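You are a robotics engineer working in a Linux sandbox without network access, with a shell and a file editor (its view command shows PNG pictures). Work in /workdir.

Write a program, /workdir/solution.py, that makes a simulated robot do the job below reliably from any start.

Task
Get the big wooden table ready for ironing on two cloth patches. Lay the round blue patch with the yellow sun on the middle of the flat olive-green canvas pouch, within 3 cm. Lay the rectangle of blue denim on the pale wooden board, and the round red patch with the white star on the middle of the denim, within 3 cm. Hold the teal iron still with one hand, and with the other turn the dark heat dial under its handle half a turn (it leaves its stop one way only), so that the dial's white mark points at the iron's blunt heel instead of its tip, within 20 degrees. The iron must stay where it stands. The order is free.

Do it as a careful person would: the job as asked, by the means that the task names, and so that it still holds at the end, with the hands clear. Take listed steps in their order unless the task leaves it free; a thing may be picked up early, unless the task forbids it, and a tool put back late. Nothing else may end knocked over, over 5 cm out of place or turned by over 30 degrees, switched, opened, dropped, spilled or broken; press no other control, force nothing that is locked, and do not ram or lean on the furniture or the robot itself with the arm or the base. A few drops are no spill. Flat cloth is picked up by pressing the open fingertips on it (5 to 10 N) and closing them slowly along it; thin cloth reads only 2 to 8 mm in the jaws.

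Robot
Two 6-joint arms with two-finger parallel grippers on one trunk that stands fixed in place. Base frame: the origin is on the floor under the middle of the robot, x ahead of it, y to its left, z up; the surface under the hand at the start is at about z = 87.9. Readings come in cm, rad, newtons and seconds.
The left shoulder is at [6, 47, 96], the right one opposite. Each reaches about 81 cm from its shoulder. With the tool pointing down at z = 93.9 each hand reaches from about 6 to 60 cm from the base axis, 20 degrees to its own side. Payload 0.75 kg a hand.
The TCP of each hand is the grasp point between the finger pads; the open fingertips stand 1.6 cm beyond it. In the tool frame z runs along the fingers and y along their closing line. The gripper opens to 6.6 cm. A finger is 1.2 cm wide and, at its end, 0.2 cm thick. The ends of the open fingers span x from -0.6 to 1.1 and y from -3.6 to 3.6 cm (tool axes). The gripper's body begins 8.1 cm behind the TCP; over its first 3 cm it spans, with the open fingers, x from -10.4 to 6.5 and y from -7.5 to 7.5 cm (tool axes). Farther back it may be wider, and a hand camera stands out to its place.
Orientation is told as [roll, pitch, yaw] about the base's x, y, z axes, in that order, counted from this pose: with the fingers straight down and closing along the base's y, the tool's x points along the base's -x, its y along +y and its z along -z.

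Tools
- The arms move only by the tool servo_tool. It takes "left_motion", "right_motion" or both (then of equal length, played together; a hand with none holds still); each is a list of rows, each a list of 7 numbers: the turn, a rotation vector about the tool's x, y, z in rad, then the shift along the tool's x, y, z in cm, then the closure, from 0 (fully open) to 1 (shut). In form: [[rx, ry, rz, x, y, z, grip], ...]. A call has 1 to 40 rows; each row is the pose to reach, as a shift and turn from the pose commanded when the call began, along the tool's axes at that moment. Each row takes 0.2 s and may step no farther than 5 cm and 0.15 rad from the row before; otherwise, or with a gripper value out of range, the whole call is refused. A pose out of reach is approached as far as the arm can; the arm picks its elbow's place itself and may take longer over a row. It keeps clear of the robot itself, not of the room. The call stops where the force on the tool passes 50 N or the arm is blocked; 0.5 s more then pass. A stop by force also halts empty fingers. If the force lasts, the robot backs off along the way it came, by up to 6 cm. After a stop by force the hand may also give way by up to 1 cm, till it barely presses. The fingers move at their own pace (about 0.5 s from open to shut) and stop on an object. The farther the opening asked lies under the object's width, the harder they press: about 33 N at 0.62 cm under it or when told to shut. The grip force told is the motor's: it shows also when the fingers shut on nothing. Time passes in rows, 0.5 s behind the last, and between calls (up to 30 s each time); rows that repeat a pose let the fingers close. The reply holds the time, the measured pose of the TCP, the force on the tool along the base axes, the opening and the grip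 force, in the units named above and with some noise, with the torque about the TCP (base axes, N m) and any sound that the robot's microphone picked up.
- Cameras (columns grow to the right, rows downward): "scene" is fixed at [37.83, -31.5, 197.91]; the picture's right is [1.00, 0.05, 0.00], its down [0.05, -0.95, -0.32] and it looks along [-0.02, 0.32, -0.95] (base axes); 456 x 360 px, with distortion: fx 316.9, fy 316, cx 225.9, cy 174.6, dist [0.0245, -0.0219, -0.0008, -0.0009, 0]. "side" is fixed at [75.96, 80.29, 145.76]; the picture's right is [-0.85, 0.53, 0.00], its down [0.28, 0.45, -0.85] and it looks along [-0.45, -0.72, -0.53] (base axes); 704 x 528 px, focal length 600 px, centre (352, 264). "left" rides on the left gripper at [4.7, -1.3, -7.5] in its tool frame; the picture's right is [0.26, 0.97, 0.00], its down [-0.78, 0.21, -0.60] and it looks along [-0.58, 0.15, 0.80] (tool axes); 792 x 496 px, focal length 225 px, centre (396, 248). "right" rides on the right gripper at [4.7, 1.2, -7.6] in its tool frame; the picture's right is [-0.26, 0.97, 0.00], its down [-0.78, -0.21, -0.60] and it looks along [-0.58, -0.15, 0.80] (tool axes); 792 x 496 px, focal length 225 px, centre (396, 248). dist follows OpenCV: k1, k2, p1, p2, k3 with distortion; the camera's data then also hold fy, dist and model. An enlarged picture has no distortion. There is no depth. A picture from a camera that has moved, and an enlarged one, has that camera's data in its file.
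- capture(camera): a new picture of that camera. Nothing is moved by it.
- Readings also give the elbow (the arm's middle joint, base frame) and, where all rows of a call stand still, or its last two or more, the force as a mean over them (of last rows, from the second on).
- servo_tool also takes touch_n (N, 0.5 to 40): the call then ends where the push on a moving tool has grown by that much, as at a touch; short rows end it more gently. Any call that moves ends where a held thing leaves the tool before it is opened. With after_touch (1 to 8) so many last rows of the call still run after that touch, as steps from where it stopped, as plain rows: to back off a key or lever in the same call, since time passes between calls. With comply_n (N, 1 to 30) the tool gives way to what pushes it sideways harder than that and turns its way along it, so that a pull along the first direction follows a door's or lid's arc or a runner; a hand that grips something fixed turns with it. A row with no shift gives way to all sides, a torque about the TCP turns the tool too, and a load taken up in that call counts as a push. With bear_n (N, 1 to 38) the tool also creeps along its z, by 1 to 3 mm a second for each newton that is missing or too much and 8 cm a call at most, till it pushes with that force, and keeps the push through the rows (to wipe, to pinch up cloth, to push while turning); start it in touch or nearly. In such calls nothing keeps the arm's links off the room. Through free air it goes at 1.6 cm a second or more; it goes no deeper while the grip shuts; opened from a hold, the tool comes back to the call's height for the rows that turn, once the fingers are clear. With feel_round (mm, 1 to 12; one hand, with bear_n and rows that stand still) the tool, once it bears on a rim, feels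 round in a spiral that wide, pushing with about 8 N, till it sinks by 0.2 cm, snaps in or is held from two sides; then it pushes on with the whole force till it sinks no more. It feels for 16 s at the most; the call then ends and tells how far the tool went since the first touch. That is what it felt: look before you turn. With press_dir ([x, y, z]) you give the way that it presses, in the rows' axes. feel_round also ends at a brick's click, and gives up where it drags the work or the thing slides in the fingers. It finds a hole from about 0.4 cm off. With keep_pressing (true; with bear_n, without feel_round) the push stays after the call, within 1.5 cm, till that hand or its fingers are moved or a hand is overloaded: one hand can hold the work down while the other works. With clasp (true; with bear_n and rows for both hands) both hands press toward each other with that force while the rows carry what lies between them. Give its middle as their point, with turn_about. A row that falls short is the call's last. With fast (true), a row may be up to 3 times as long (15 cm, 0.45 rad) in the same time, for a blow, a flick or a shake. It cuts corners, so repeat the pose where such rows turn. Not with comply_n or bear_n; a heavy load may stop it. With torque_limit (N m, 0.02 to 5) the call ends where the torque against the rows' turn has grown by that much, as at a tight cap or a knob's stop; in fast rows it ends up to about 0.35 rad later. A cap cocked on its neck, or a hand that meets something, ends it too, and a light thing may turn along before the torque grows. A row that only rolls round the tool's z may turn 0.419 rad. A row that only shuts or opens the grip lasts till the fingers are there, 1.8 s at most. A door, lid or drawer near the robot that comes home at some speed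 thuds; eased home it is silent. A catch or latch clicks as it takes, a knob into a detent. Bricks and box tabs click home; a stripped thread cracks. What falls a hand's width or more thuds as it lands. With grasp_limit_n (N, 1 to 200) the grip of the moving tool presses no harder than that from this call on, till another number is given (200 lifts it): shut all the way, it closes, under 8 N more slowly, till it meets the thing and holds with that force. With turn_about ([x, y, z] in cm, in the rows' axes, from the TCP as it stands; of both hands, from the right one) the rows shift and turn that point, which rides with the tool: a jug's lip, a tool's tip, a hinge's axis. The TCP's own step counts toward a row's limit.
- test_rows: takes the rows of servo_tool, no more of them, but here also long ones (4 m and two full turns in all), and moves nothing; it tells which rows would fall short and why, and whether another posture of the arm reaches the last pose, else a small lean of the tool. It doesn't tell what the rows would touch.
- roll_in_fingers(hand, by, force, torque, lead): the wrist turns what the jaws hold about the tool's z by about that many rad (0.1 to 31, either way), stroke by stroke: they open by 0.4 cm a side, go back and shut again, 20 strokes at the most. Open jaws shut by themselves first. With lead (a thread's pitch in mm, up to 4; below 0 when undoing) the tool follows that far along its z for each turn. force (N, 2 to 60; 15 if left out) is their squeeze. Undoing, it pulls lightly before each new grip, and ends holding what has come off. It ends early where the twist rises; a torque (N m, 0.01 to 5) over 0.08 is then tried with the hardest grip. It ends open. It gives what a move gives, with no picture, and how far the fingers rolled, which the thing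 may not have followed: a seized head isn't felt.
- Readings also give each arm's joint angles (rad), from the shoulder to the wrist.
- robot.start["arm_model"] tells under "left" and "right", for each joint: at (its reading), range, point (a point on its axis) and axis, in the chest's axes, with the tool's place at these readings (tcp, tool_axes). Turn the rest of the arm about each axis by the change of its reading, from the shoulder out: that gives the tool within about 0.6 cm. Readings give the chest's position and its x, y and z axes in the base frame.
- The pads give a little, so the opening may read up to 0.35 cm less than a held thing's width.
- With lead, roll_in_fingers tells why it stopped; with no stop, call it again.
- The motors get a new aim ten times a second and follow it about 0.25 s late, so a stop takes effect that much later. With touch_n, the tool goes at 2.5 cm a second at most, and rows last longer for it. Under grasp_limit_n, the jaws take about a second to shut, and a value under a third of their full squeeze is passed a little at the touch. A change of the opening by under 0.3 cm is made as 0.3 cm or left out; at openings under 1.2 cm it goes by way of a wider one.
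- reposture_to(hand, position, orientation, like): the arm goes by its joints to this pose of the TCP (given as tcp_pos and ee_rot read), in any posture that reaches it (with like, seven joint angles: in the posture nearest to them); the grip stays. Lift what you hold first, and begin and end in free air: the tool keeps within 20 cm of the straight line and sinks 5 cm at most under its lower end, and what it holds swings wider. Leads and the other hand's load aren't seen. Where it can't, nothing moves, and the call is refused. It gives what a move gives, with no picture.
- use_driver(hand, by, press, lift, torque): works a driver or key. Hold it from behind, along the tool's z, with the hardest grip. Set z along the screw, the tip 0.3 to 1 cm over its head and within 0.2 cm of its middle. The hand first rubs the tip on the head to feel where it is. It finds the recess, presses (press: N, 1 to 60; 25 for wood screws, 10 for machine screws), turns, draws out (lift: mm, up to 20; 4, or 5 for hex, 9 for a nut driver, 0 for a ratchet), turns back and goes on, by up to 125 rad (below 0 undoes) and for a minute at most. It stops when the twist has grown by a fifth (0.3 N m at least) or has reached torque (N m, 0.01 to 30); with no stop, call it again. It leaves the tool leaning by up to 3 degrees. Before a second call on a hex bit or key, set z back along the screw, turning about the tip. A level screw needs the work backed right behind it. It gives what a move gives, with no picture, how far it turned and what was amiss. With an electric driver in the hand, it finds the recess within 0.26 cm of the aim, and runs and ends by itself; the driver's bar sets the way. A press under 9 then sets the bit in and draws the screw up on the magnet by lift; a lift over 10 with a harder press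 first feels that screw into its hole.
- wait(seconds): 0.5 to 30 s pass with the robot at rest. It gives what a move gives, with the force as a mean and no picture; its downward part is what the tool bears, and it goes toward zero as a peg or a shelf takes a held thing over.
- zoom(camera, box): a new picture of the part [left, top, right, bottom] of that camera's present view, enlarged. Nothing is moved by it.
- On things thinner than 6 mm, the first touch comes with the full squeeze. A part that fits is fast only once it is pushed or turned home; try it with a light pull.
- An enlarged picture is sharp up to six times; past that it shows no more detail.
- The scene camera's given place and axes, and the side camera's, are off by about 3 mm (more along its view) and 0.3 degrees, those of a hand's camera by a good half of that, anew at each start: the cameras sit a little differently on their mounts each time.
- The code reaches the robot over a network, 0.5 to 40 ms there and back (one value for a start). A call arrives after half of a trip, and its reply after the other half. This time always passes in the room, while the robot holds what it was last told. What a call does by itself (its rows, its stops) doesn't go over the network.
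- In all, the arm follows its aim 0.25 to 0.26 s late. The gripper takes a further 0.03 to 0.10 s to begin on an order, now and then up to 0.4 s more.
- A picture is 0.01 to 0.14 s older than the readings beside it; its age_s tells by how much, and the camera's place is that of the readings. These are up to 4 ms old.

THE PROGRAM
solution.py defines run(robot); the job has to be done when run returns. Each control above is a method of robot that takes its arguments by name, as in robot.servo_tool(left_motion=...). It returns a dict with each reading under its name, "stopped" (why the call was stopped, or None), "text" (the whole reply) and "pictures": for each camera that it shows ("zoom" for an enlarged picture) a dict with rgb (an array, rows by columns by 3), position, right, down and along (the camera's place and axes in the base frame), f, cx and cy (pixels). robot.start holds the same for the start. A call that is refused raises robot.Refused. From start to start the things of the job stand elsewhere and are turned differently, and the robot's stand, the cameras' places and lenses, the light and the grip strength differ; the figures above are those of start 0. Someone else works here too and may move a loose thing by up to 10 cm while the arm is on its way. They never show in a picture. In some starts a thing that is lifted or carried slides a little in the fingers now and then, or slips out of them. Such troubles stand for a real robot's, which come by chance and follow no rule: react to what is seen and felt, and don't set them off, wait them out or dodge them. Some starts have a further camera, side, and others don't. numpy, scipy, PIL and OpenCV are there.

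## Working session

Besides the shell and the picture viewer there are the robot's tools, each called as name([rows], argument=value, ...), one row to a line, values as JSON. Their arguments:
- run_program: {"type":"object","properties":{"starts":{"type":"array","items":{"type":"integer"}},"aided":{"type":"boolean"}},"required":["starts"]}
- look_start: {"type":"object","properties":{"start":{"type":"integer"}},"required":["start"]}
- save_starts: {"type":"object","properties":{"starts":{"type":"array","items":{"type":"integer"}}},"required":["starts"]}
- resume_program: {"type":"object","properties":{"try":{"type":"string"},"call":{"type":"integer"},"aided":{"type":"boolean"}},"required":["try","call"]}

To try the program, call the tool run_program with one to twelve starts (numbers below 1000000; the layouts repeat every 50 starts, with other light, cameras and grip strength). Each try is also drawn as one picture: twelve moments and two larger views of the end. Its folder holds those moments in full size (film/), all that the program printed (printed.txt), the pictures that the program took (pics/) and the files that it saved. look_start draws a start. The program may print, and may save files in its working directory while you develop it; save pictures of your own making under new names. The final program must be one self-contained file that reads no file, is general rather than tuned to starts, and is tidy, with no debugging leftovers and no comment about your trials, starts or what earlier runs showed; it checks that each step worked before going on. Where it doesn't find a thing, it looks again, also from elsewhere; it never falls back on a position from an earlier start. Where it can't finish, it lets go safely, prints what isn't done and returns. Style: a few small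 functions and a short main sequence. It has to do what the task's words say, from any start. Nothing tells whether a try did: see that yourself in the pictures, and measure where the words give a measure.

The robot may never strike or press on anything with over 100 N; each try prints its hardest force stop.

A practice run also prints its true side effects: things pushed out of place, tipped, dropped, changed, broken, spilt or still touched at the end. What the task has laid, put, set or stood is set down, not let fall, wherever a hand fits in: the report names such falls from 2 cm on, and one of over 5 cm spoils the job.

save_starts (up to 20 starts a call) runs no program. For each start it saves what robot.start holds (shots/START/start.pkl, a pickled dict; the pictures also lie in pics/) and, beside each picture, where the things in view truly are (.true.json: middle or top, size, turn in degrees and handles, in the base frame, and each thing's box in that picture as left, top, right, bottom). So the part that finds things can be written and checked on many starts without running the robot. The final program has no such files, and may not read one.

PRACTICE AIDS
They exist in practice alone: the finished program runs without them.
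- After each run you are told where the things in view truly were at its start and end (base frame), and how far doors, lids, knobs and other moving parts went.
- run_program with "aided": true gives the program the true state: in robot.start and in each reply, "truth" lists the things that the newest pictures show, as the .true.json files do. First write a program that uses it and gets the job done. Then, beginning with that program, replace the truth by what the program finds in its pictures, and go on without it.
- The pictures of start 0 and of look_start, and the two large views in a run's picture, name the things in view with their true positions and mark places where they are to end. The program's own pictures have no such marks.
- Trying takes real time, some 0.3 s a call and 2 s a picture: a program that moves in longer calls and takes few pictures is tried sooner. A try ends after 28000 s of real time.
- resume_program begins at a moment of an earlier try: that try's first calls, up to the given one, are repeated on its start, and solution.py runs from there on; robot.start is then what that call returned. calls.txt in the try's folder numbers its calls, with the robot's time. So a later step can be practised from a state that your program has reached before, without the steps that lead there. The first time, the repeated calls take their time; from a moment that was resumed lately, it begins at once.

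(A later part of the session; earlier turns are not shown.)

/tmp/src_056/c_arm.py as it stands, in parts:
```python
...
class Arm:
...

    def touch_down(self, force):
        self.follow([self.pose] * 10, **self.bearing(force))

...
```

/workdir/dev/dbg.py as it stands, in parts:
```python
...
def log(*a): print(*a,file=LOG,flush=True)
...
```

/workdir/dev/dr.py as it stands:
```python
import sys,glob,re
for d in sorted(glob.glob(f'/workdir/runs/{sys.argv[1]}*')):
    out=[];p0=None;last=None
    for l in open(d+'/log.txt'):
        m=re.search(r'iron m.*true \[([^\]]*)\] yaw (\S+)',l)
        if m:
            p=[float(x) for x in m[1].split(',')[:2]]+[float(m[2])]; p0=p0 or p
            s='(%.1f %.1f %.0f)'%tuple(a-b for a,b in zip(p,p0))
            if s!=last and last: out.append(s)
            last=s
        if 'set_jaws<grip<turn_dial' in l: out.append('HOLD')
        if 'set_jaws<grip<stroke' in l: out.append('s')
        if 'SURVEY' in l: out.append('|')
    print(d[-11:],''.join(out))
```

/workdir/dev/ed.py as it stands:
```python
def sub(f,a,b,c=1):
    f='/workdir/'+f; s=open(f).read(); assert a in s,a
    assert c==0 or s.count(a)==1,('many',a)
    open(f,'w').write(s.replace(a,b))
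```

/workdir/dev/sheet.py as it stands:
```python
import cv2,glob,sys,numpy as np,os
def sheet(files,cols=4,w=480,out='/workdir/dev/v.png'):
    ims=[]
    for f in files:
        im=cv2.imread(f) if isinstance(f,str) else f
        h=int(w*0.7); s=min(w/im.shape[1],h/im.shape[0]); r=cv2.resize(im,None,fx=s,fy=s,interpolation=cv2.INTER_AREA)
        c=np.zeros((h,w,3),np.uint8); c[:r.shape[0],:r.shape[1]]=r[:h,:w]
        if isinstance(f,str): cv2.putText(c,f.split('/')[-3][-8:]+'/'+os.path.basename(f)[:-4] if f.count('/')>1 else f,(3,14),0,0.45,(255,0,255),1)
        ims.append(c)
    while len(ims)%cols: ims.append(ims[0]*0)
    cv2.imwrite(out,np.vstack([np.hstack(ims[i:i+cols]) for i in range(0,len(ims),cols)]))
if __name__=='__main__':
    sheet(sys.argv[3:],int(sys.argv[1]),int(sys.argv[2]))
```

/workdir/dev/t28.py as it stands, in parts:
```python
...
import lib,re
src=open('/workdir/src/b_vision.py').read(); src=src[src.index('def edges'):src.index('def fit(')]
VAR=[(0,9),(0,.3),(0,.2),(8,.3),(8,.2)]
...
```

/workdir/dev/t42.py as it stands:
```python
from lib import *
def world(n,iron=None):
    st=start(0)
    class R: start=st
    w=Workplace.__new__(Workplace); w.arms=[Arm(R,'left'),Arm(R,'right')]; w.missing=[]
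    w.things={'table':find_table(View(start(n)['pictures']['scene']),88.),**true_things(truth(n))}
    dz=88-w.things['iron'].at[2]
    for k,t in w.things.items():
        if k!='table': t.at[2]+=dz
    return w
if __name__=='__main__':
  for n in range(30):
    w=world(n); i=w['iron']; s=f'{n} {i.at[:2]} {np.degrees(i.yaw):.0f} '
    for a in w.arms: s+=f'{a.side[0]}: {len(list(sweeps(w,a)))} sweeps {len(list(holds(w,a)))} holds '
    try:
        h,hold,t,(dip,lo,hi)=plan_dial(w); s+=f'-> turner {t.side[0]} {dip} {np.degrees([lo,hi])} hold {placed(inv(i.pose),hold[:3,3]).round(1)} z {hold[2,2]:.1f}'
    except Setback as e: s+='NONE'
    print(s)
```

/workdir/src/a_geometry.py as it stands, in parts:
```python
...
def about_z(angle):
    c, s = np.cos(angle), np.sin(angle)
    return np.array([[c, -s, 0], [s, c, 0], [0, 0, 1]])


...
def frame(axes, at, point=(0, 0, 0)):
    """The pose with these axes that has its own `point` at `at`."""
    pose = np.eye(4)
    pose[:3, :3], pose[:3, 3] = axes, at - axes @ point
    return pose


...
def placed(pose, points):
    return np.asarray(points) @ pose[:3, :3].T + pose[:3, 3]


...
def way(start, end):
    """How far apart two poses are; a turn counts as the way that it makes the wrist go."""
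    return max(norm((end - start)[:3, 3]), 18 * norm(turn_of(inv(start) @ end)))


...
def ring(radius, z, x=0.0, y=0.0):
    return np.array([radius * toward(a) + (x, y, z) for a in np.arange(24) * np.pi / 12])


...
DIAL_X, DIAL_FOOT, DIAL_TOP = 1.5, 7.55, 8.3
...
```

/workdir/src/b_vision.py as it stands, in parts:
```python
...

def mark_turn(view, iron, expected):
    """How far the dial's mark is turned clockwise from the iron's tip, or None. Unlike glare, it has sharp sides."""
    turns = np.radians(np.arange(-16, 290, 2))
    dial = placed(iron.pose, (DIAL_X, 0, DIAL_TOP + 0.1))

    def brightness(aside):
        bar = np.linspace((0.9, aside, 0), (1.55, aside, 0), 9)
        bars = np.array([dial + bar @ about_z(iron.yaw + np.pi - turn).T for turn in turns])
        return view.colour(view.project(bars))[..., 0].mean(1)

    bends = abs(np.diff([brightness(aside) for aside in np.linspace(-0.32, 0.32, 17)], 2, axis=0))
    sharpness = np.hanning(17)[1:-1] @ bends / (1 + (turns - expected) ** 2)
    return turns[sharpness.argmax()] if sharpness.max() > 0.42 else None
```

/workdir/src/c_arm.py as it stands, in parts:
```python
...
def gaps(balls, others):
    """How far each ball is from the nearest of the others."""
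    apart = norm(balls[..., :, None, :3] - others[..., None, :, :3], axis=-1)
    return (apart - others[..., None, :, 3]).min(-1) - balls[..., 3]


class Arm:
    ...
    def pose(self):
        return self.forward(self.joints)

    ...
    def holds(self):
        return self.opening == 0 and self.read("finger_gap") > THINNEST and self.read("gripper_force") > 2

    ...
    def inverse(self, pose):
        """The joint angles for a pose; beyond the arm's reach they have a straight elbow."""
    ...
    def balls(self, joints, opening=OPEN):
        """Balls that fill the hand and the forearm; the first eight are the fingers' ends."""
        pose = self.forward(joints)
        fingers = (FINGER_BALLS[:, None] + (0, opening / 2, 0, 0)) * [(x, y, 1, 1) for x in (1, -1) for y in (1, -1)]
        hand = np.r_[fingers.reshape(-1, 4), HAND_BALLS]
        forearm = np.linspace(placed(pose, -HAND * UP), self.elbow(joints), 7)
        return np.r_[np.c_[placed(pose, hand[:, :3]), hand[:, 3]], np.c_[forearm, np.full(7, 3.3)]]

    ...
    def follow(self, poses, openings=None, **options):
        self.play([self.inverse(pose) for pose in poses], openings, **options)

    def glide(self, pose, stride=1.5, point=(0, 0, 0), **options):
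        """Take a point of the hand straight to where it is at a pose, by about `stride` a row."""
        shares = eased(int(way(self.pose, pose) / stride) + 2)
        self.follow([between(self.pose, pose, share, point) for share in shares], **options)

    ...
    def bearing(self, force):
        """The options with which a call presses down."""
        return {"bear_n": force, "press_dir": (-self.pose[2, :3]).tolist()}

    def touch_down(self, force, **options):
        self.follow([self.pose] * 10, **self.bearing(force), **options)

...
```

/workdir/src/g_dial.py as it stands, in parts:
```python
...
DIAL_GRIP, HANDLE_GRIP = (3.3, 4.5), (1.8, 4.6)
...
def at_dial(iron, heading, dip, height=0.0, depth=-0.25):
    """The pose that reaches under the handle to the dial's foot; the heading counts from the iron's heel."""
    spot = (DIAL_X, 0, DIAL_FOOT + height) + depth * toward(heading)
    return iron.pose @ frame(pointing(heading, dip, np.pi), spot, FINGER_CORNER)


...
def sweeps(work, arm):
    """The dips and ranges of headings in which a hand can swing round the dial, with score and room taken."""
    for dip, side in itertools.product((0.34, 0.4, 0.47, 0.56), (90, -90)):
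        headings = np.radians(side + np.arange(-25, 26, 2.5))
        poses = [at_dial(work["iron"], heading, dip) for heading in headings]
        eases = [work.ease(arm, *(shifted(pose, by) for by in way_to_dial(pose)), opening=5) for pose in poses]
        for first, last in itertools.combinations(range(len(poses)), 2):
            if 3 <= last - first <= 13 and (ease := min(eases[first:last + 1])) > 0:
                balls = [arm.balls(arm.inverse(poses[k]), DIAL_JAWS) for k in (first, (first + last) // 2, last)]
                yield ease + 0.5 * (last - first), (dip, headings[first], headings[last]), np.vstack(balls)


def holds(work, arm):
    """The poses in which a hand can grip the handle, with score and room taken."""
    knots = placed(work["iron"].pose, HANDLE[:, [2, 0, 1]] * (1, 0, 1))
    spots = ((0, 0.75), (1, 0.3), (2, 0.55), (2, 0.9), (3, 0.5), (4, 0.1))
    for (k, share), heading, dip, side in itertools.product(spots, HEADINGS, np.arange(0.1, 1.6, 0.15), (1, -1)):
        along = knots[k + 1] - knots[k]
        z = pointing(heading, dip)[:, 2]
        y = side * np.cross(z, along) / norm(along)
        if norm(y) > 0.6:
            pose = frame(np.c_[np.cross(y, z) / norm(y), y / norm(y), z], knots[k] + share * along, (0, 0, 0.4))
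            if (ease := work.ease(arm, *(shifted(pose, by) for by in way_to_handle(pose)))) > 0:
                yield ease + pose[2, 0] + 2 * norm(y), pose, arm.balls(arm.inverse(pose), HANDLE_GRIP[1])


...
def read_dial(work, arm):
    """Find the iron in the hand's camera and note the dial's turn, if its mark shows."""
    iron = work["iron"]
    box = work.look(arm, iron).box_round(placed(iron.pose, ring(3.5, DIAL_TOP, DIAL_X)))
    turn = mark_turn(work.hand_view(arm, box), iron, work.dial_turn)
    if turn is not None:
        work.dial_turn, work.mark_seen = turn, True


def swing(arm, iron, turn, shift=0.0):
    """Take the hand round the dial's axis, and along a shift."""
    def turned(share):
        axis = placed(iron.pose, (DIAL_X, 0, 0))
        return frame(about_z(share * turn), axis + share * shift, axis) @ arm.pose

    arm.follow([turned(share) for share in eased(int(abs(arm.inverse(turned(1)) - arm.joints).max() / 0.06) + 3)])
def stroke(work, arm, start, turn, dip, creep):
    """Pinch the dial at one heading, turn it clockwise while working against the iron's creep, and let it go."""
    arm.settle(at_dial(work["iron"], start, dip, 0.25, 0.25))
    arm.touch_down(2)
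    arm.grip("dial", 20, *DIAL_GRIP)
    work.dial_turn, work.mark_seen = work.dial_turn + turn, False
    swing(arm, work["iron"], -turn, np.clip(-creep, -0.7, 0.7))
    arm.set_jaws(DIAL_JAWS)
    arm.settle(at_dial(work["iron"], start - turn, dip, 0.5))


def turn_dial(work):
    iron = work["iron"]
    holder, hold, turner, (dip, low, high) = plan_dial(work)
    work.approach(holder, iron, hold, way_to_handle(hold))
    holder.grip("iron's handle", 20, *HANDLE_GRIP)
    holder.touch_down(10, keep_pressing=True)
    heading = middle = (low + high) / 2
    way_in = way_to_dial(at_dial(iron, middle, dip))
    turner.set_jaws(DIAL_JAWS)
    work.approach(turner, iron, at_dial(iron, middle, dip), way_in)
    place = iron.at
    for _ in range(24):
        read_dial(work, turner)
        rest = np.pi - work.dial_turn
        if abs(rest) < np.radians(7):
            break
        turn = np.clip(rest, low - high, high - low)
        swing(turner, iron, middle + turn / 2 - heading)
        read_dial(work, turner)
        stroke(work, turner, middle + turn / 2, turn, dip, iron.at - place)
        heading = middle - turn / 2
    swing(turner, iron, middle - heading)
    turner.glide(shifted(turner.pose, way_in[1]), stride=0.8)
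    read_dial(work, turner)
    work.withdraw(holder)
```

```bash
cd /workdir && python3 - <<'EOF'
import sys; sys.path.insert(0,'dev')
from ed import sub
sub('src/g_dial.py','if 3 <= last - first','if 5 <= last - first')
sub('src/g_dial.py','ease + 0.5 * (last - first)','ease + 6 * np.log(last - first)')
sub('src/g_dial.py','''    holder.touch_down(10, keep_pressing=True)
''','')
sub('src/c_arm.py','''    def touch_down(self, force, **options):
        self.follow([self.pose] * 10, **self.bearing(force), **options)''','''    def touch_down(self, force):
        self.follow([self.pose] * 10, **self.bearing(force))''')
sub('src/g_dial.py','''                yield ease + pose[2, 0] + 2 * norm(y), pose, arm.balls(arm.inverse(pose), HANDLE_GRIP[1])''',
'''                firmness = 2 * norm(y) + 4 * abs(np.cross(y, along)[2]) / norm(along)  # an upright part can swivel
                yield ease + pose[2, 0] + firmness, pose, arm.balls(arm.inverse(pose), HANDLE_GRIP[1])''')
sub('dev/t42.py',"z {hold[2,2]:.1f}'","z {hold[2,2]:.1f} x {hold[2,0]:.1f} y {hold[2,1]:.1f} q {h.inverse(hold)} apart {min(gaps(h.balls(h.inverse(hold),4.6),t.balls(t.inverse(at_dial(i,k,dip)),5.3)).min() for k in (lo,hi)):.1f}'")
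sub('dev/t42.py',"    for a in w.arms: s+=f'{a.side[0]}: {len(list(sweeps(w,a)))} sweeps {len(list(holds(w,a)))} holds '\n","")
EOF
cd dev; OMP_NUM_THREADS=1 timeout 550 python3 t42.py | sed -E 's/ +/ /g'
```

```text
0 [44.6 13.6] 172 -> turner l 0.34 [ 72.5 105. ] hold [10.2 0.3 12.4] z -0.6 x 0.5 y -0.6 q [ 1.17 0.65 1.02 -0.16 0.61 -2.11] apart 2.7
1 [48.3 6. ] -15 -> turner r 0.34 [ 82.5 112.5] hold [ 2.6 0.2 13.3] z -0.8 x 0.4 y 0.4 q [-0.68 0.56 1.02 -0.23 1.04 2.72] apart 2.3
2 [43.4 16.9] 177 -> turner l 0.4 [ 75. 107.5] hold [10.2 0.3 12.4] z -0.6 x 0.5 y -0.5 q [ 1.2 0.74 0.87 -0.19 0.68 -2.11] apart 2.2
3 [53.6 2.8] -145 -> turner l 0.34 [72.5 92.5] hold [10.3 0.2 12.4] z -0.6 x 0.7 y -0.4 q [0.69 0.39 1.47 0.78 0.68 2.58] apart 3.3
4 [35.1 9.3] 172 -> turner l 0.4 [ 75. 107.5] hold [ 2.8 0.2 13.3] z -0.8 x 0.0 y -0.5 q [ 1.1 0.59 0.96 0.13 1.03 -1.89] apart 2.2
5 [43.5 15.3] 13 -> turner l 0.4 [-112.5 -80. ] hold [-6.4 -0.2 9.8] z -0.2 x 1.0 y -0.1 q [ 1.21 0.67 1.36 -1.96 0.45 -0.9 ] apart 2.1
6 [44.9 14.2] -110 -> turner l 0.34 [ 80. 112.5] hold [10.4 0.2 12.4] z -0.6 x 0.7 y -0.3 q [0.75 0.7 0.93 0.83 1.16 2.32] apart 1.2
7 [44.7 13.5] -15 -> turner r 0.4 [ 80. 112.5] hold [ 2.7 0.2 13.3] z -0.8 x -0.1 y -0.5 q [-0.51 0.42 1.25 -0.53 1.22 -0.14] apart 2.0
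8 [42.3 9.1] 8 -> turner l 0.34 [-110. -77.5] hold [ 2.6 -0.2 13.2] z -0.6 x 0.5 y -0.6 q [ 1.02 0.68 0.94 -0.28 0.68 -1.94] apart 2.1
9 [46.8 6.9] 75 -> turner l 0.34 [-105. -72.5] hold [-6.4 -0.2 10. ] z -0.5 x 0.8 y -0.1 q [0.62 0.73 1.05 1.06 1.16 1.71] apart 1.6
10 [41.1 4.1] 82 -> turner l 0.34 [-115. -82.5] hold [-6.4 -0.2 10. ] z -0.5 x 0.8 y -0.1 q [0.61 0.67 1.15 1.05 1.37 1.56] apart 2.4
11 [45.8 6.7] -9 -> turner r 0.4 [ 80. 112.5] hold [ 2.7 0.2 13.3] z -0.8 x 0.3 y 0.4 q [-0.7 0.45 1.19 -0.23 0.97 2.62] apart 2.1
12 [48.3 10.4] 113 -> turner r 0.34 [-100. -72.5] hold [10.3 -0.2 12.4] z -0.6 x 0.7 y 0.4 q [-0.28 0.34 1.54 -0.9 1.36 -1.85] apart 2.6
13 [54.9 5.2] -103 -> turner l 0.34 [ 77.5 105. ] hold [12. 0.1 10.8] z -0.5 x 0.9 y -0.0 q [0.47 0.64 1.17 1.07 1.05 1.62] apart 3.0
14 [38. 11.5] -62 -> turner r 0.34 [ 72.5 105. ] hold [ 2.6 0.2 13.3] z -0.8 x 0.4 y 0.5 q [-0.6 0.32 1.46 -0.74 1.19 -2.54] apart 2.4
15 [53.8 1.8] 159 -> turner r 0.34 [-100. -72.5] hold [10.3 -0.3 12.3] z -0.5 x 0.7 y 0.5 q [-0.63 0.3 1.69 -1.2 0.61 -2.3 ] apart 3.1
16 [44.3 -1.1] -165 -> turner r 0.4 [-110. -77.5] hold [ 2.9 -0.2 13.3] z -0.8 x 0.1 y 0.5 q [-0.92 0.5 1.12 -0.09 0.96 1.92] apart 2.1
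17 [49.7 5.5] -107 -> turner l 0.34 [ 77.5 110. ] hold [10.4 0.2 12.3] z -0.5 x 0.8 y -0.4 q [0.52 0.64 1.12 1.05 1.25 1.98] apart 1.4
18 [40.5 18.6] -162 -> turner l 0.34 [ 72.5 105. ] hold [10.3 0.3 12.4] z -0.6 x 0.6 y -0.5 q [ 1.16 0.61 1.09 0.21 0.58 -2.7 ] apart 2.4
19 [43.8 6.5] -40 -> turner r 0.34 [72.5 90. ] hold [ 2.6 0.2 13.3] z -0.8 x -0.4 y -0.5 q [-0.63 0.49 1.19 -0.65 1.08 0.17] apart 2.6
20 [41.5 13.1] 14 -> turner l 0.4 [-112.5 -80. ] hold [-6.4 -0.2 10. ] z -0.5 x 0.8 y -0.1 q [ 1.21 0.57 1.34 -0.97 0.44 -1.85] apart 2.2
21 [44.4 12.7] -157 -> turner l 0.4 [ 75. 102.5] hold [10.3 0.2 12.4] z -0.8 x 0.6 y -0.3 q [ 1.1 0.5 1.2 -0.05 0.72 -2.57] apart 2.1
22 [43.1 19.7] 1 -> turner l 0.4 [-112.5 -80. ] hold [-6.4 -0.3 9.9] z -0.4 x 0.9 y -0.2 q [ 1.25 0.86 0.88 -1.05 0.5 -1.79] apart 1.9
23 [41.1 9.4] 79 -> turner l 0.34 [-112.5 -80. ] hold [-6.4 -0.1 10. ] z -0.5 x 0.8 y -0.1 q [0.72 0.62 1.24 1.09 1.04 1.66] apart 1.9
24 [58.7 4.8] 90 -> turner l 0.34 [-110. -82.5] hold [-6.4 0.1 10. ] z -0.5 x 0.9 y 0.1 q [0.54 0.84 0.83 0.91 0.85 1.9 ] apart 1.0
25 [44.4 5.1] 20 -> turner l 0.34 [-112.5 -80. ] hold [ 2.6 -0.2 13.3] z -0.8 x 0.5 y -0.5 q [ 0.88 0.7 0.84 0.14 0.9 -2.55] apart 2.3
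26 [39.3 8.9] 147 -> turner l 0.34 [ 82.5 115. ] hold [ 2.7 0.2 13.3] z -0.8 x 0.3 y 0.6 q [0.96 0.7 0.84 0.46 1.03 1.32] apart 1.9
27 [43.3 4.1] 33 -> turner l 0.34 [-115. -92.5] hold [-5.6 -0.2 11.6] z -0.4 x 0.8 y -0.4 q [0.82 0.32 1.78 1.75 0.45 1.64] apart 2.6
28 [44.4 12.8] 0 -> turner l 0.4 [-112.5 -80. ] hold [-6.4 -0.2 9.9] z -0.4 x 0.9 y -0.1 q [ 1.26 0.72 1.15 -1.3 0.7 -1.45] apart 2.1
29 [46.3 13. ] 19 -> turner l 0.4 [-112.5 -80. ] hold [-6.4 -0.1 10. ] z -0.6 x 0.8 y -0.1 q [ 1.11 0.66 1.09 -0.44 0.6 -2.43] apart 2.0
```

```bash
cd /workdir && python3 - <<'EOF'
import sys; sys.path.insert(0,'dev')
from ed import sub
sub('src/g_dial.py','''            if 5 <= last - first <= 13 and (ease := min(eases[first:last + 1])) > 0:''',
'''            steps, ease = last - first, min(eases[first:last + 1])
            if 5 <= steps <= 13 and ease > 0:  # after a shorter stroke the dial would drop back into its detent''')
sub('src/g_dial.py','''yield ease + 6 * np.log(last - first), (dip, headings[first], headings[last]), np.vstack(balls)''','''yield ease + steps / 2 + min(steps, 8), (dip, headings[first], headings[last]), np.vstack(balls)''')
sub('src/g_dial.py','''                firmness = 2 * norm(y) + 4 * abs(np.cross(y, along)[2]) / norm(along)  # an upright part can swivel
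                yield ease + pose[2, 0] + firmness, pose,''','''                yield ease + pose[2, 0] + 2 * norm(y), pose,''')
sub('src/g_dial.py','''    def turned(share):
        axis = placed(iron.pose, (DIAL_X, 0, 0))
        return frame(about_z(share * turn), axis + share * shift, axis) @ arm.pose
''','''    def turned(share):
        return frame(about_z(share * turn), dial_of(iron) + share * shift, dial_of(iron)) @ arm.pose
''')
sub('src/g_dial.py','np.clip(-creep, -0.7, 0.7)','-creep * min(2, 0.9 / (norm(creep) + 1e-9))')
sub('src/g_dial.py','    place = iron.at\n','    place, hold = dial_of(iron), holder.pose\n')
sub('src/g_dial.py','''dip, iron.at - place)
        heading = middle - turn / 2
''','''dip, dial_of(iron) - place)
        heading = middle - turn / 2
        if way(holder.pose, hold) > 0.4:
            holder.glide(hold)
''')
sub('src/b_vision.py','''def mark_turn(''','''def dial_of(iron):
    return placed(iron.pose, (DIAL_X, 0, DIAL_TOP + 0.1))


def mark_turn(''')
sub('src/b_vision.py','''    dial = placed(iron.pose, (DIAL_X, 0, DIAL_TOP + 0.1))

    def bri''','''
    def bri''')
sub('src/b_vision.py','[dial + bar @','[dial_of(iron) + bar @')
sub('src/g_dial.py','placed(iron.pose, ring(3.5, DIAL_TOP, DIAL_X))','dial_of(iron) + ring(3.5, 0)')
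EOF
dev/mk m19
```

```text
1369 solution.py
```

run_program(starts=[210,224,319,324,309,323], aided=true)

```text
start 210: the program ran to its end; ended at 257 s after 144 calls; force stops 0; side effects: none; picture: runs/072_start210/film.png
truly, at the start (base frame, cm): iron-on patch middle [40.7, 34.1, 88.9], turned -121.0 degrees; stiff canvas pouch middle [57.4, 33.7, 89.7], turned -105.0 degrees; stiffened denim cuff middle [34.4, -28.1, 88.9], turned 176.0 degrees; sanded sign board middle [50.4, -27.2, 89.7], turned -96.0 degrees; sew-on patch middle [37.8, -15.0, 88.9], turned 7.0 degrees; iron middle [41.1, 4.1, 96.3], turned 82.0 degrees; iron heat dial middle [41.4, 5.6, 96.6], turned to 0.0 degrees (shut 0.0, open 270.0); yarn core middle [61.9, -50.7, 91.2], turned -96.0 degrees; yarn core middle [62.6, -44.7, 91.2], turned -96.0 degrees; thread cone middle [63.1, -57.8, 94.5], turned -147.0 degrees; yarn core middle [63.3, -38.7, 91.2], turned -96.0 degrees
truly, at the end (base frame, cm): iron-on patch middle [40.7, 34.1, 88.9], turned -121.0 degrees; stiff canvas pouch middle [57.4, 33.7, 89.7], turned -105.0 degrees; stiffened denim cuff middle [34.4, -28.1, 88.9], turned 176.0 degrees; sanded sign board middle [50.4, -27.2, 89.7], turned -96.0 degrees; sew-on patch middle [37.8, -15.0, 88.9], turned 7.0 degrees; iron middle [41.2, 4.3, 96.3], turned 73.0 degrees; iron heat dial middle [41.6, 5.7, 96.6], turned to 179.8 degrees (shut 0.0, open 270.0)
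truly, parts that move: iron heat dial turns from 0 (shut) to 270 (open) degrees: 0 at the start, 0 to 179.8 on the way, 179.8 at the end
The table is ready for ironing.

start 224: the program ran to its end; ended at 301 s after 167 calls; force stops 0; side effects: none; picture: runs/072_start224/film.png
truly, at the start (base frame, cm): iron-on patch middle [37.6, 26.3, 87.7], turned 64.0 degrees; stiff canvas pouch middle [57.3, 35.6, 88.5], turned -74.0 degrees; stiffened denim cuff middle [40.3, -38.6, 87.7], turned -121.0 degrees; sanded sign board middle [61.4, -25.7, 88.5], turned -88.0 degrees; sew-on patch middle [44.5, -15.4, 87.7], turned -171.0 degrees; iron middle [58.7, 4.8, 95.1], turned 90.0 degrees; iron heat dial middle [58.7, 6.3, 95.4], turned to 0.0 degrees (shut 0.0, open 270.0)
truly, at the end (base frame, cm): iron-on patch middle [37.6, 26.3, 87.7], turned 64.0 degrees; stiff canvas pouch middle [57.3, 35.6, 88.5], turned -74.0 degrees; stiffened denim cuff middle [40.3, -38.6, 87.7], turned -121.0 degrees; sanded sign board middle [61.4, -25.7, 88.5], turned -88.0 degrees; sew-on patch middle [44.5, -15.4, 87.7], turned -171.0 degrees; iron middle [60.0, 4.0, 95.1], turned 72.0 degrees; iron heat dial middle [60.5, 5.4, 95.4], turned to 179.8 degrees (shut 0.0, open 270.0)
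truly, parts that move: iron heat dial turns from 0 (shut) to 270 (open) degrees: 0 at the start, 0 to 179.8 on the way, 179.8 at the end; yarn winder crank turns from 0 (shut) to 360 (open) degrees: 0 at the start, 0 to 0 on the way, 0 at the end
The table is ready for ironing.

start 319: the program ran to its end; ended at 345 s after 203 calls; force stops 0; side effects: none; picture: runs/072_start319/film.png
truly, at the start (base frame, cm): iron-on patch middle [38.9, 47.8, 87.7], turned -143.0 degrees; stiff canvas pouch middle [47.4, 35.2, 88.6], turned -174.0 degrees; stiffened denim cuff middle [36.7, -26.7, 87.7], turned -16.0 degrees; sanded sign board middle [51.1, -21.7, 88.6], turned -91.0 degrees; sew-on patch middle [34.1, -12.3, 87.7], turned 93.0 degrees; iron middle [43.8, 6.5, 95.1], turned -40.0 degrees; iron heat dial middle [44.9, 5.6, 95.5], turned to 0.0 degrees (shut 0.0, open 270.0); yarn core middle [64.9, -43.9, 90.1], turned -91.0 degrees; thread cone middle [66.8, -50.9, 93.3], turned -141.0 degrees; thread cone middle [66.4, 14.1, 93.3], turned 113.0 degrees; yarn core middle [65.0, -37.9, 90.1], turned -91.0 degrees
truly, at the end (base frame, cm): iron-on patch middle [38.9, 47.8, 87.7], turned -143.0 degrees; stiff canvas pouch middle [47.4, 35.2, 88.6], turned -174.0 degrees; stiffened denim cuff middle [36.7, -26.7, 87.7], turned -16.0 degrees; sanded sign board middle [51.1, -21.7, 88.6], turned -91.0 degrees; sew-on patch middle [34.1, -12.3, 87.7], turned 93.0 degrees; iron middle [43.8, 6.8, 95.1], turned -40.0 degrees; iron heat dial middle [44.9, 5.8, 95.5], turned to 180.0 degrees (shut 0.0, open 270.0)
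truly, parts that move: iron heat dial turns from 0 (shut) to 270 (open) degrees: 0 at the start, 0 to 180.1 on the way, 180 at the end
The table is ready for ironing.

start 324: the program ran to its end; ended at 270 s after 149 calls; force stops 0; side effects: none; picture: runs/072_start324/film.png
truly, at the start (base frame, cm): iron-on patch middle [37.6, 26.3, 87.7], turned 64.0 degrees; stiff canvas pouch middle [57.3, 35.6, 88.5], turned -74.0 degrees; stiffened denim cuff middle [40.3, -38.6, 87.7], turned -121.0 degrees; sanded sign board middle [61.4, -25.7, 88.5], turned -88.0 degrees; sew-on patch middle [44.5, -15.4, 87.7], turned -171.0 degrees; iron middle [58.7, 4.8, 95.1], turned 90.0 degrees; iron heat dial middle [58.7, 6.3, 95.4], turned to 0.0 degrees (shut 0.0, open 270.0)
truly, at the end (base frame, cm): iron-on patch middle [37.6, 26.3, 87.7], turned 64.0 degrees; stiff canvas pouch middle [57.3, 35.6, 88.5], turned -74.0 degrees; stiffened denim cuff middle [40.3, -38.6, 87.7], turned -121.0 degrees; sanded sign board middle [61.4, -25.7, 88.5], turned -88.0 degrees; sew-on patch middle [44.5, -15.4, 87.7], turned -171.0 degrees; iron middle [58.9, 5.0, 95.1], turned 85.0 degrees; iron heat dial middle [59.0, 6.5, 95.4], turned to 180.2 degrees (shut 0.0, open 270.0)
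truly, parts that move: iron heat dial turns from 0 (shut) to 270 (open) degrees: 0 at the start, 0 to 180.4 on the way, 180.2 at the end; yarn winder crank turns from 0 (shut) to 360 (open) degrees: 0 at the start, 0 to 0 on the way, 0 at the end
The table is ready for ironing.

start 309: the program ran to its end; ended at 236 s after 118 calls; force stops 0; side effects: none; picture: runs/072_start309/film.png
truly, at the start (base frame, cm): iron-on patch middle [36.8, 36.1, 87.8], turned -38.0 degrees; stiff canvas pouch middle [53.4, 33.3, 88.7], turned 91.0 degrees; stiffened denim cuff middle [39.8, -38.4, 87.8], turned 134.0 degrees; sanded sign board middle [55.5, -25.2, 88.7], turned -90.0 degrees; sew-on patch middle [32.3, -6.2, 87.8], turned -176.0 degrees; iron middle [46.8, 6.9, 95.2], turned 75.0 degrees; iron heat dial middle [47.2, 8.3, 95.6], turned to 0.0 degrees (shut 0.0, open 270.0)
truly, at the end (base frame, cm): iron-on patch middle [36.8, 36.1, 87.8], turned -38.0 degrees; stiff canvas pouch middle [53.4, 33.3, 88.7], turned 91.0 degrees; stiffened denim cuff middle [39.8, -38.4, 87.8], turned 134.0 degrees; sanded sign board middle [55.5, -25.2, 88.7], turned -90.0 degrees; sew-on patch middle [32.3, -6.2, 87.8], turned -176.0 degrees; iron middle [46.7, 6.7, 95.2], turned 74.0 degrees; iron heat dial middle [47.1, 8.2, 95.6], turned to 180.3 degrees (shut 0.0, open 270.0)
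truly, parts that move: iron heat dial turns from 0 (shut) to 270 (open) degrees: 0 at the start, 0 to 180.6 on the way, 180.3 at the end; yarn winder crank turns from 0 (shut) to 360 (open) degrees: 0 at the start, 0 to 0 on the way, 0 at the end; yarn winder spindle turns from 0 (shut) to 360 (open) degrees: 0 at the start, 0 to 0 on the way, 0 at the end
The table is ready for ironing.

start 323: the program ran to its end; ended at 251 s after 136 calls; force stops 0; side effects: none; picture: runs/072_start323/film.png
truly, at the start (base frame, cm): iron-on patch middle [37.8, 31.8, 88.0], turned -146.0 degrees; stiff canvas pouch middle [46.8, 44.1, 88.8], turned -177.0 degrees; stiffened denim cuff middle [39.2, -37.1, 88.0], turned 173.0 degrees; sanded sign board middle [52.9, -27.9, 88.8], turned 89.0 degrees; sew-on patch middle [36.1, -16.3, 88.0], turned 142.0 degrees; iron middle [41.1, 9.4, 95.4], turned 79.0 degrees; iron heat dial middle [41.4, 10.9, 95.7], turned to 0.0 degrees (shut 0.0, open 270.0)
truly, at the end (base frame, cm): iron-on patch middle [37.8, 31.8, 88.0], turned -146.0 degrees; stiff canvas pouch middle [46.8, 44.1, 88.8], turned -177.0 degrees; stiffened denim cuff middle [39.2, -37.1, 88.0], turned 173.0 degrees; sanded sign board middle [52.9, -27.9, 88.8], turned 89.0 degrees; sew-on patch middle [36.1, -16.3, 88.0], turned 142.0 degrees; iron middle [41.2, 9.5, 95.4], turned 75.0 degrees; iron heat dial middle [41.6, 10.9, 95.7], turned to 179.8 degrees (shut 0.0, open 270.0)
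truly, parts that move: iron heat dial turns from 0 (shut) to 270 (open) degrees: 0 at the start, 0 to 181.4 on the way, 179.8 at the end; yarn winder crank turns from 0 (shut) to 360 (open) degrees: 0 at the start, 0 to 0 on the way, 0 at the end
The table is ready for ironing.
```

```bash
cd /workdir && python3 dev/dr.py 072 | cut -c1-400; dev/lk 072_start224 40 150 | grep -A1 -E "swing<stroke|set_jaws<grip| r glide" | grep -v "^--" | grep -v look | cut -c1-120 | head -60; ls runs/072_start224/film; python3 dev/sheet.py 3 520 runs/072_start224/fit0{13,17,25,29,33,37}.jpg
```

```text
72_start210 |HOLDs(0.1 0.0 -3)s(0.3 0.0 -7)s(0.2 0.1 -9)(0.4 0.0 -9)s(0.1 0.1 -9)s(0.3 0.0 -9)s(0.0 0.2 -9)(0.1 0.2 -9)|
72_start224 |HOLD(0.0 -0.1 1)s(0.2 0.0 -2)s(0.4 -0.1 -5)s(0.6 -0.1 -9)(0.7 -0.2 -9)s(0.7 -0.2 -12)(0.8 -0.3 -12)s(0.9 -0.4 -14)s(1.0 -0.5 -15)(1.1 -0.5 -15)s(1.3 -0.7 -17)s(1.3 -0.8 -18)|
72_start309 |HOLD(0.0 0.0 -1)s(0.1 -0.3 -1)s(-0.1 -0.1 -1)s(-0.2 0.0 -1)s(-0.1 -0.1 -1)s(-0.1 -0.2 -1)|
72_start319 |HOLD(-0.2 0.0 0)s(-0.3 -0.1 0)s(-0.1 0.1 0)s(-0.3 -0.1 0)s(-0.3 -0.1 -1)s(-0.2 0.0 0)s(-0.3 0.0 -1)s(-0.2 0.1 -1)s(-0.2 0.0 -1)s(-0.3 0.0 -1)s(0.0 0.3 0)|
72_start323 |HOLD(0.1 0.1 0)s(0.5 -0.1 -4)s(0.0 0.2 -4)s(0.4 0.0 -6)s(0.2 0.1 -5)s(0.1 0.1 -5)s(0.1 0.1 -4)|
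72_start324 |HOLD(0.0 0.0 1)s(0.0 0.1 0)s(0.0 0.1 -1)s(0.5 -0.2 -5)s(0.3 0.1 -5)s(0.2 0.2 -5)s(0.3 0.1 -5)s(0.2 0.2 -5)|
44 103.8 l set_jaws<grip 1 [-0. -0. 0. 1.] [58.07,5.53,96.1] F [-13.1,18.7,6.8] gap 4.0 20.2 
45 106.9 l swing<stroke 12 [ 1.9 -0.5 -0.6 1. ] [58.1,5.98,95.99] F [12.5,-10.1,-2.1] gap 4.0 20.4 
 err [-0.2 0. -0. ] [-2 -3 8 6 4 5]
59 123.4 l set_jaws<grip 1 [ 0. -0. -0. 1.] [58.45,5.47,96.1] F [0.2,0.3,6.8] gap 3.98 19.1 
60 126.3 l swing<stroke 12 [ 1.9 -0. -1.1 1. ] [58.38,5.9,95.98] F [14.5,-11.7,-2.3] gap 3.98 19.7 
 err [0.3 0.6 0.2] [ 7 -3 6 21 10 -5]
73 142.2 l set_jaws<grip 1 [-0. -0. -0. 1.] [58.61,5.57,96.09] F [-1.5,2.3,7.3] gap 4.0 20.6 
74 145.3 l swing<stroke 13 [ 2. 0.2 -1.5 1. ] [58.56,6.15,95.95] F [18.6,-12.0,-3.9] gap 4.0 20.2 
 err [ 0.6 0.9 -0. ] [ 13 0 5 17 12 -14]
88 161.8 l set_jaws<grip 1 [ 0. 0. -0. 1.] [59.01,5.49,96.06] F [-1.4,2.4,7.0] gap 4.0 20.0 
89 165.8 l swing<stroke 17 [ 1.5 -0.1 -1.5 1. ] [58.62,6.23,95.96] F [15.8,-10.2,-2.8] gap 4.0 20.1 heard=click
 err [ 0.3 0.8 -0. ] [ 10 -4 7 -19 1 27]
101 180.7 l set_jaws<grip 1 [ 0. 0. -0. 1.] [59.14,5.36,96.05] F [-1.3,2.2,8.0] gap 4.0 19.9 
102 184.9 l swing<stroke 18 [ 1.5 -0.1 -1.6 1. ] [58.74,6.09,95.94] F [14.2,-9.2,-2.8] gap 3.98 19.9 
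 err [0.3 0.6 0. ] [ 8 -3 8 13 6 -3]
114 200.4 l set_jaws<grip 1 [ 0. -0. -0. 1.] [59.18,5.32,96.03] F [-6.4,6.1,7.5] gap 4.03 19.6 
115 205.4 l swing<stroke 22 [ 2.2 -0.2 -1.6 1. ] [58.85,6.04,95.92] F [18.3,-13.2,-1.9] gap 4.03 20.0 
 err [0.4 0.4 0.1] [ 6 2 -6 -23 0 26]
127 222.1 l set_jaws<grip 1 [-0. -0. -0. 1.] [59.54,5.09,96.02] F [-11.4,13.4,7.1] gap 4.0 20.1 
128 227.5 l swing<stroke 24 [ 1.6 -0.1 -1.7 1. ] [59.13,5.89,95.94] F [19.6,-13.1,-4.5] gap 4.0 19.4 
 err [ 0.4 0.7 -0.2] [11 0 8 -3 8 16]
140 243.6 l set_jaws<grip 1 [ 0. -0. -0. 1.] [59.78,5.08,95.95] F [-9.7,8.9,6.4] gap 4.03 19.9 
141 246.1 l swing<stroke 10 [ 1.5 0.1 -1.7 1. ] [59.26,5.7,95.94] F [17.1,-11.0,-3.2] gap 4.03 19.4 heard=click
 err [ 0.3 0.5 -0.1] [ 6 1 5 2 12 0]
00_0s.png
01_24s.png
02_54s.png
03_77s.png
04_94s.png
05_115s.png
06_137s.png
07_162s.png
08_190s.png
09_227s.png
10_272s.png
11_301s.png
```

View /workdir/dev/v.png

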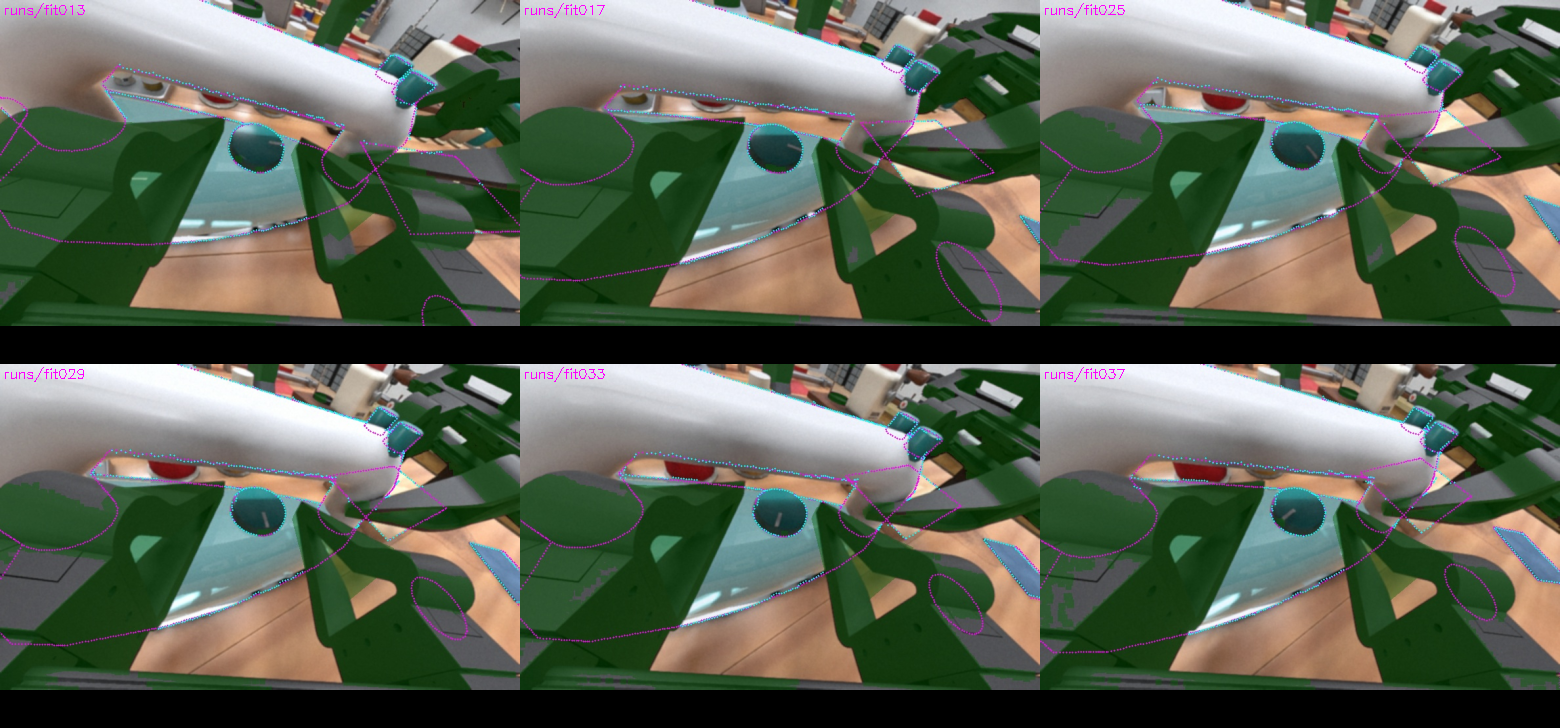

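```bash
cd /workdir && python3 - <<'EOF'
import sys; sys.path.insert(0,'dev')
from ed import sub
sub('src/g_dial.py','''        if way(holder.pose, hold) > 0.4:
''','''        holder.reading = turner.reading
        if way(holder.pose, hold) > 0.3:
''')
EOF
dev/mk m19
```

```text
1370 solution.py
```

run_program(starts=[210,224,323], aided=true)

```text
start 210: the program ran to its end; ended at 254 s after 141 calls; force stops 0; side effects: none; picture: runs/073_start210/film.png
truly, at the start (base frame, cm): iron-on patch middle [40.7, 34.1, 88.9], turned -121.0 degrees; stiff canvas pouch middle [57.4, 33.7, 89.7], turned -105.0 degrees; stiffened denim cuff middle [34.4, -28.1, 88.9], turned 176.0 degrees; sanded sign board middle [50.4, -27.2, 89.7], turned -96.0 degrees; sew-on patch middle [37.8, -15.0, 88.9], turned 7.0 degrees; iron middle [41.1, 4.1, 96.3], turned 82.0 degrees; iron heat dial middle [41.4, 5.6, 96.6], turned to 0.0 degrees (shut 0.0, open 270.0); yarn core middle [61.9, -50.7, 91.2], turned -96.0 degrees; yarn core middle [62.6, -44.7, 91.2], turned -96.0 degrees; thread cone middle [63.1, -57.8, 94.5], turned -147.0 degrees; yarn core middle [63.3, -38.7, 91.2], turned -96.0 degrees
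truly, at the end (base frame, cm): iron-on patch middle [40.7, 34.1, 88.9], turned -121.0 degrees; stiff canvas pouch middle [57.4, 33.7, 89.7], turned -105.0 degrees; stiffened denim cuff middle [34.4, -28.1, 88.9], turned 176.0 degrees; sanded sign board middle [50.4, -27.2, 89.7], turned -96.0 degrees; sew-on patch middle [37.8, -15.0, 88.9], turned 7.0 degrees; iron middle [41.7, 3.8, 96.3], turned 76.0 degrees; iron heat dial middle [42.1, 5.2, 96.6], turned to 180.2 degrees (shut 0.0, open 270.0)
truly, parts that move: iron heat dial turns from 0 (shut) to 270 (open) degrees: 0 at the start, 0 to 180.5 on the way, 180.2 at the end
The table is ready for ironing.

start 224: the program ran to its end; ended at 286 s after 156 calls; force stops 0; side effects: none; picture: runs/073_start224/film.png
truly, at the start (base frame, cm): iron-on patch middle [37.6, 26.3, 87.7], turned 64.0 degrees; stiff canvas pouch middle [57.3, 35.6, 88.5], turned -74.0 degrees; stiffened denim cuff middle [40.3, -38.6, 87.7], turned -121.0 degrees; sanded sign board middle [61.4, -25.7, 88.5], turned -88.0 degrees; sew-on patch middle [44.5, -15.4, 87.7], turned -171.0 degrees; iron middle [58.7, 4.8, 95.1], turned 90.0 degrees; iron heat dial middle [58.7, 6.3, 95.4], turned to 0.0 degrees (shut 0.0, open 270.0)
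truly, at the end (base frame, cm): iron-on patch middle [37.6, 26.3, 87.7], turned 64.0 degrees; stiff canvas pouch middle [57.3, 35.6, 88.5], turned -74.0 degrees; stiffened denim cuff middle [40.3, -38.6, 87.7], turned -121.0 degrees; sanded sign board middle [61.4, -25.7, 88.5], turned -88.0 degrees; sew-on patch middle [44.5, -15.4, 87.7], turned -171.0 degrees; iron middle [60.7, 3.8, 95.1], turned 75.0 degrees; iron heat dial middle [61.1, 5.3, 95.4], turned to 180.0 degrees (shut 0.0, open 270.0)
truly, parts that move: iron heat dial turns from 0 (shut) to 270 (open) degrees: 0 at the start, 0 to 180.1 on the way, 180 at the end; yarn winder crank turns from 0 (shut) to 360 (open) degrees: 0 at the start, 0 to 0 on the way, 0 at the end
The table is ready for ironing.

start 323: the program ran to its end; ended at 254 s after 136 calls; force stops 0; side effects: none; picture: runs/073_start323/film.png
truly, at the start (base frame, cm): iron-on patch middle [37.8, 31.8, 88.0], turned -146.0 degrees; stiff canvas pouch middle [46.8, 44.1, 88.8], turned -177.0 degrees; stiffened denim cuff middle [39.2, -37.1, 88.0], turned 173.0 degrees; sanded sign board middle [52.9, -27.9, 88.8], turned 89.0 degrees; sew-on patch middle [36.1, -16.3, 88.0], turned 142.0 degrees; iron middle [41.1, 9.4, 95.4], turned 79.0 degrees; iron heat dial middle [41.4, 10.9, 95.7], turned to 0.0 degrees (shut 0.0, open 270.0)
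truly, at the end (base frame, cm): iron-on patch middle [37.8, 31.8, 88.0], turned -146.0 degrees; stiff canvas pouch middle [46.8, 44.1, 88.8], turned -177.0 degrees; stiffened denim cuff middle [39.2, -37.1, 88.0], turned 173.0 degrees; sanded sign board middle [52.9, -27.9, 88.8], turned 89.0 degrees; sew-on patch middle [36.1, -16.3, 88.0], turned 142.0 degrees; iron middle [41.2, 9.3, 95.4], turned 77.0 degrees; iron heat dial middle [41.5, 10.7, 95.7], turned to 180.1 degrees (shut 0.0, open 270.0)
truly, parts that move: iron heat dial turns from 0 (shut) to 270 (open) degrees: 0 at the start, 0 to 180.3 on the way, 180.1 at the end; yarn winder crank turns from 0 (shut) to 360 (open) degrees: 0 at the start, 0 to 0 on the way, 0 at the end
The table is ready for ironing.
```

```bash
cd /workdir && python3 dev/dr.py 073 | cut -c1-400; for s in 210 224; do dev/lk 073_start$s 24 190 | grep -A1 -E " r (glide|set_jaws<grip)" | grep -v "^--" | grep -v -e look -e " l " | cut -c1-120 | head -24; done
```

```text
73_start210 |HOLD(0.0 -0.1 -1)s(0.0 0.0 -3)s(0.3 -0.1 -4)s(0.5 -0.3 -4)s(0.7 -0.3 -6)s(0.6 -0.3 -6)(0.7 -0.3 -6)s(0.6 -0.3 -6)|
73_start224 |HOLD(0.3 0.0 2)s(0.5 0.0 -2)s(0.6 -0.3 -3)(0.7 -0.4 -3)s(0.7 -0.3 -6)(0.8 -0.4 -6)s(1.0 -0.5 -8)s(1.9 -0.9 -13)(2.0 -0.9 -13)s(1.9 -0.7 -15)(2.0 -0.8 -15)s(2.0 -0.9 -15)(2.0 -1.0 -15)|
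73_start323 |HOLD(0.1 0.0 0)s(0.4 -0.2 -5)s(0.7 -0.5 -5)s(0.7 -0.5 -4)s(0.3 -0.2 -3)s(0.1 -0.1 -2)s|
24 59.4 r glide<settle 2 [ 0.2 0.3 -0. 0. ] [42.28,-5.15,100.84] F [-19.8,-12.3,-3.5] gap 6.59 0.2 
 err [0.2 0.1 0. ] [ 0 3 -5 1 -2 1]
26 62.1 r glide<settle 6 [-0.4 -0.4 4.7 0. ] [40.2,-1.89,98.4] F [-0.1,-1.7,3.8] gap 6.59 0.0 
 err [-0. -0.1 -0.2] [ 0 5 -7 -9 8 6]
27 63.9 r set_jaws<grip 1 [0. 0. 0. 1.] [40.19,-1.82,98.24] F [2.3,0.4,3.9] gap 3.42 18.2 
50 107.4 r glide 2 [-0.2 0.3 -0.5 1. ] [39.88,-1.6,98.2] F [2.0,6.3,5.6] gap 3.35 17.1 
 err [-0.3 0.2 -0. ] [7 0 1 0 0 8]
78 146.4 r glide 2 [ 0.2 0.4 -0.5 1. ] [40.23,-1.87,98.21] F [-16.1,-7.0,-1.1] gap 3.31 15.6 
 err [ 0.1 -0.1 -0. ] [-2 1 -2 0 4 -5]
123 214.3 r glide<withdraw 10 [ 1.7 -0.5 -8.2 0. ] [43.72,-7.53,102.09] F [-0.7,0.9,-9.4] gap 6.59 0.0 
 err [-0.1 -0.2 0.3] [ -3 -8 10 7 1 -10]
25 66.1 r glide<settle 7 [-3.2 -0.2 6.1 0. ] [59.64,-2.64,98.96] F [-20.4,-12.0,-0.1] gap 6.6 0.2 
 err [ 0.1 -0. 0. ] [-1 4 -6 3 2 -8]
26 67.6 r set_jaws<grip 1 [ 0. -0. -0. 1.] [59.69,-2.53,98.91] F [-23.7,-12.8,-0.3] gap 3.51 20.2 
66 134.5 r glide 2 [ 2.2 0.4 -1.8 1. ] [59.64,-2.62,98.94] F [25.4,16.7,-2.3] gap 3.46 19.3 
 err [-0.1 -0.1 -0. ] [ 0 -4 9 2 -1 0]
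108 192.5 r glide 3 [-2.1 0.2 1.5 1. ] [59.94,-2.77,98.82] F [-22.2,-11.3,-1.7] gap 3.33 16.1 
 err [ 0.2 -0.2 -0.1] [-3 0 2 1 -4 1]
134 233.1 r glide 2 [ 2. -0.2 -1.5 1. ] [59.82,-2.7,98.83] F [16.5,11.6,-4.8] gap 3.28 19.4 
 err [ 0.1 -0.2 -0. ] [-2 -1 2 -4 -1 17]
142 245.8 r glide<withdraw 10 [ 0.5 0.1 -7. 0. ] [58.23,-8.7,103.02] F [20.2,12.1,-1.3] gap 6.58 0.1 
 err [-0.1 -0. 0.1] [ 0 -4 5 6 0 -5]
```

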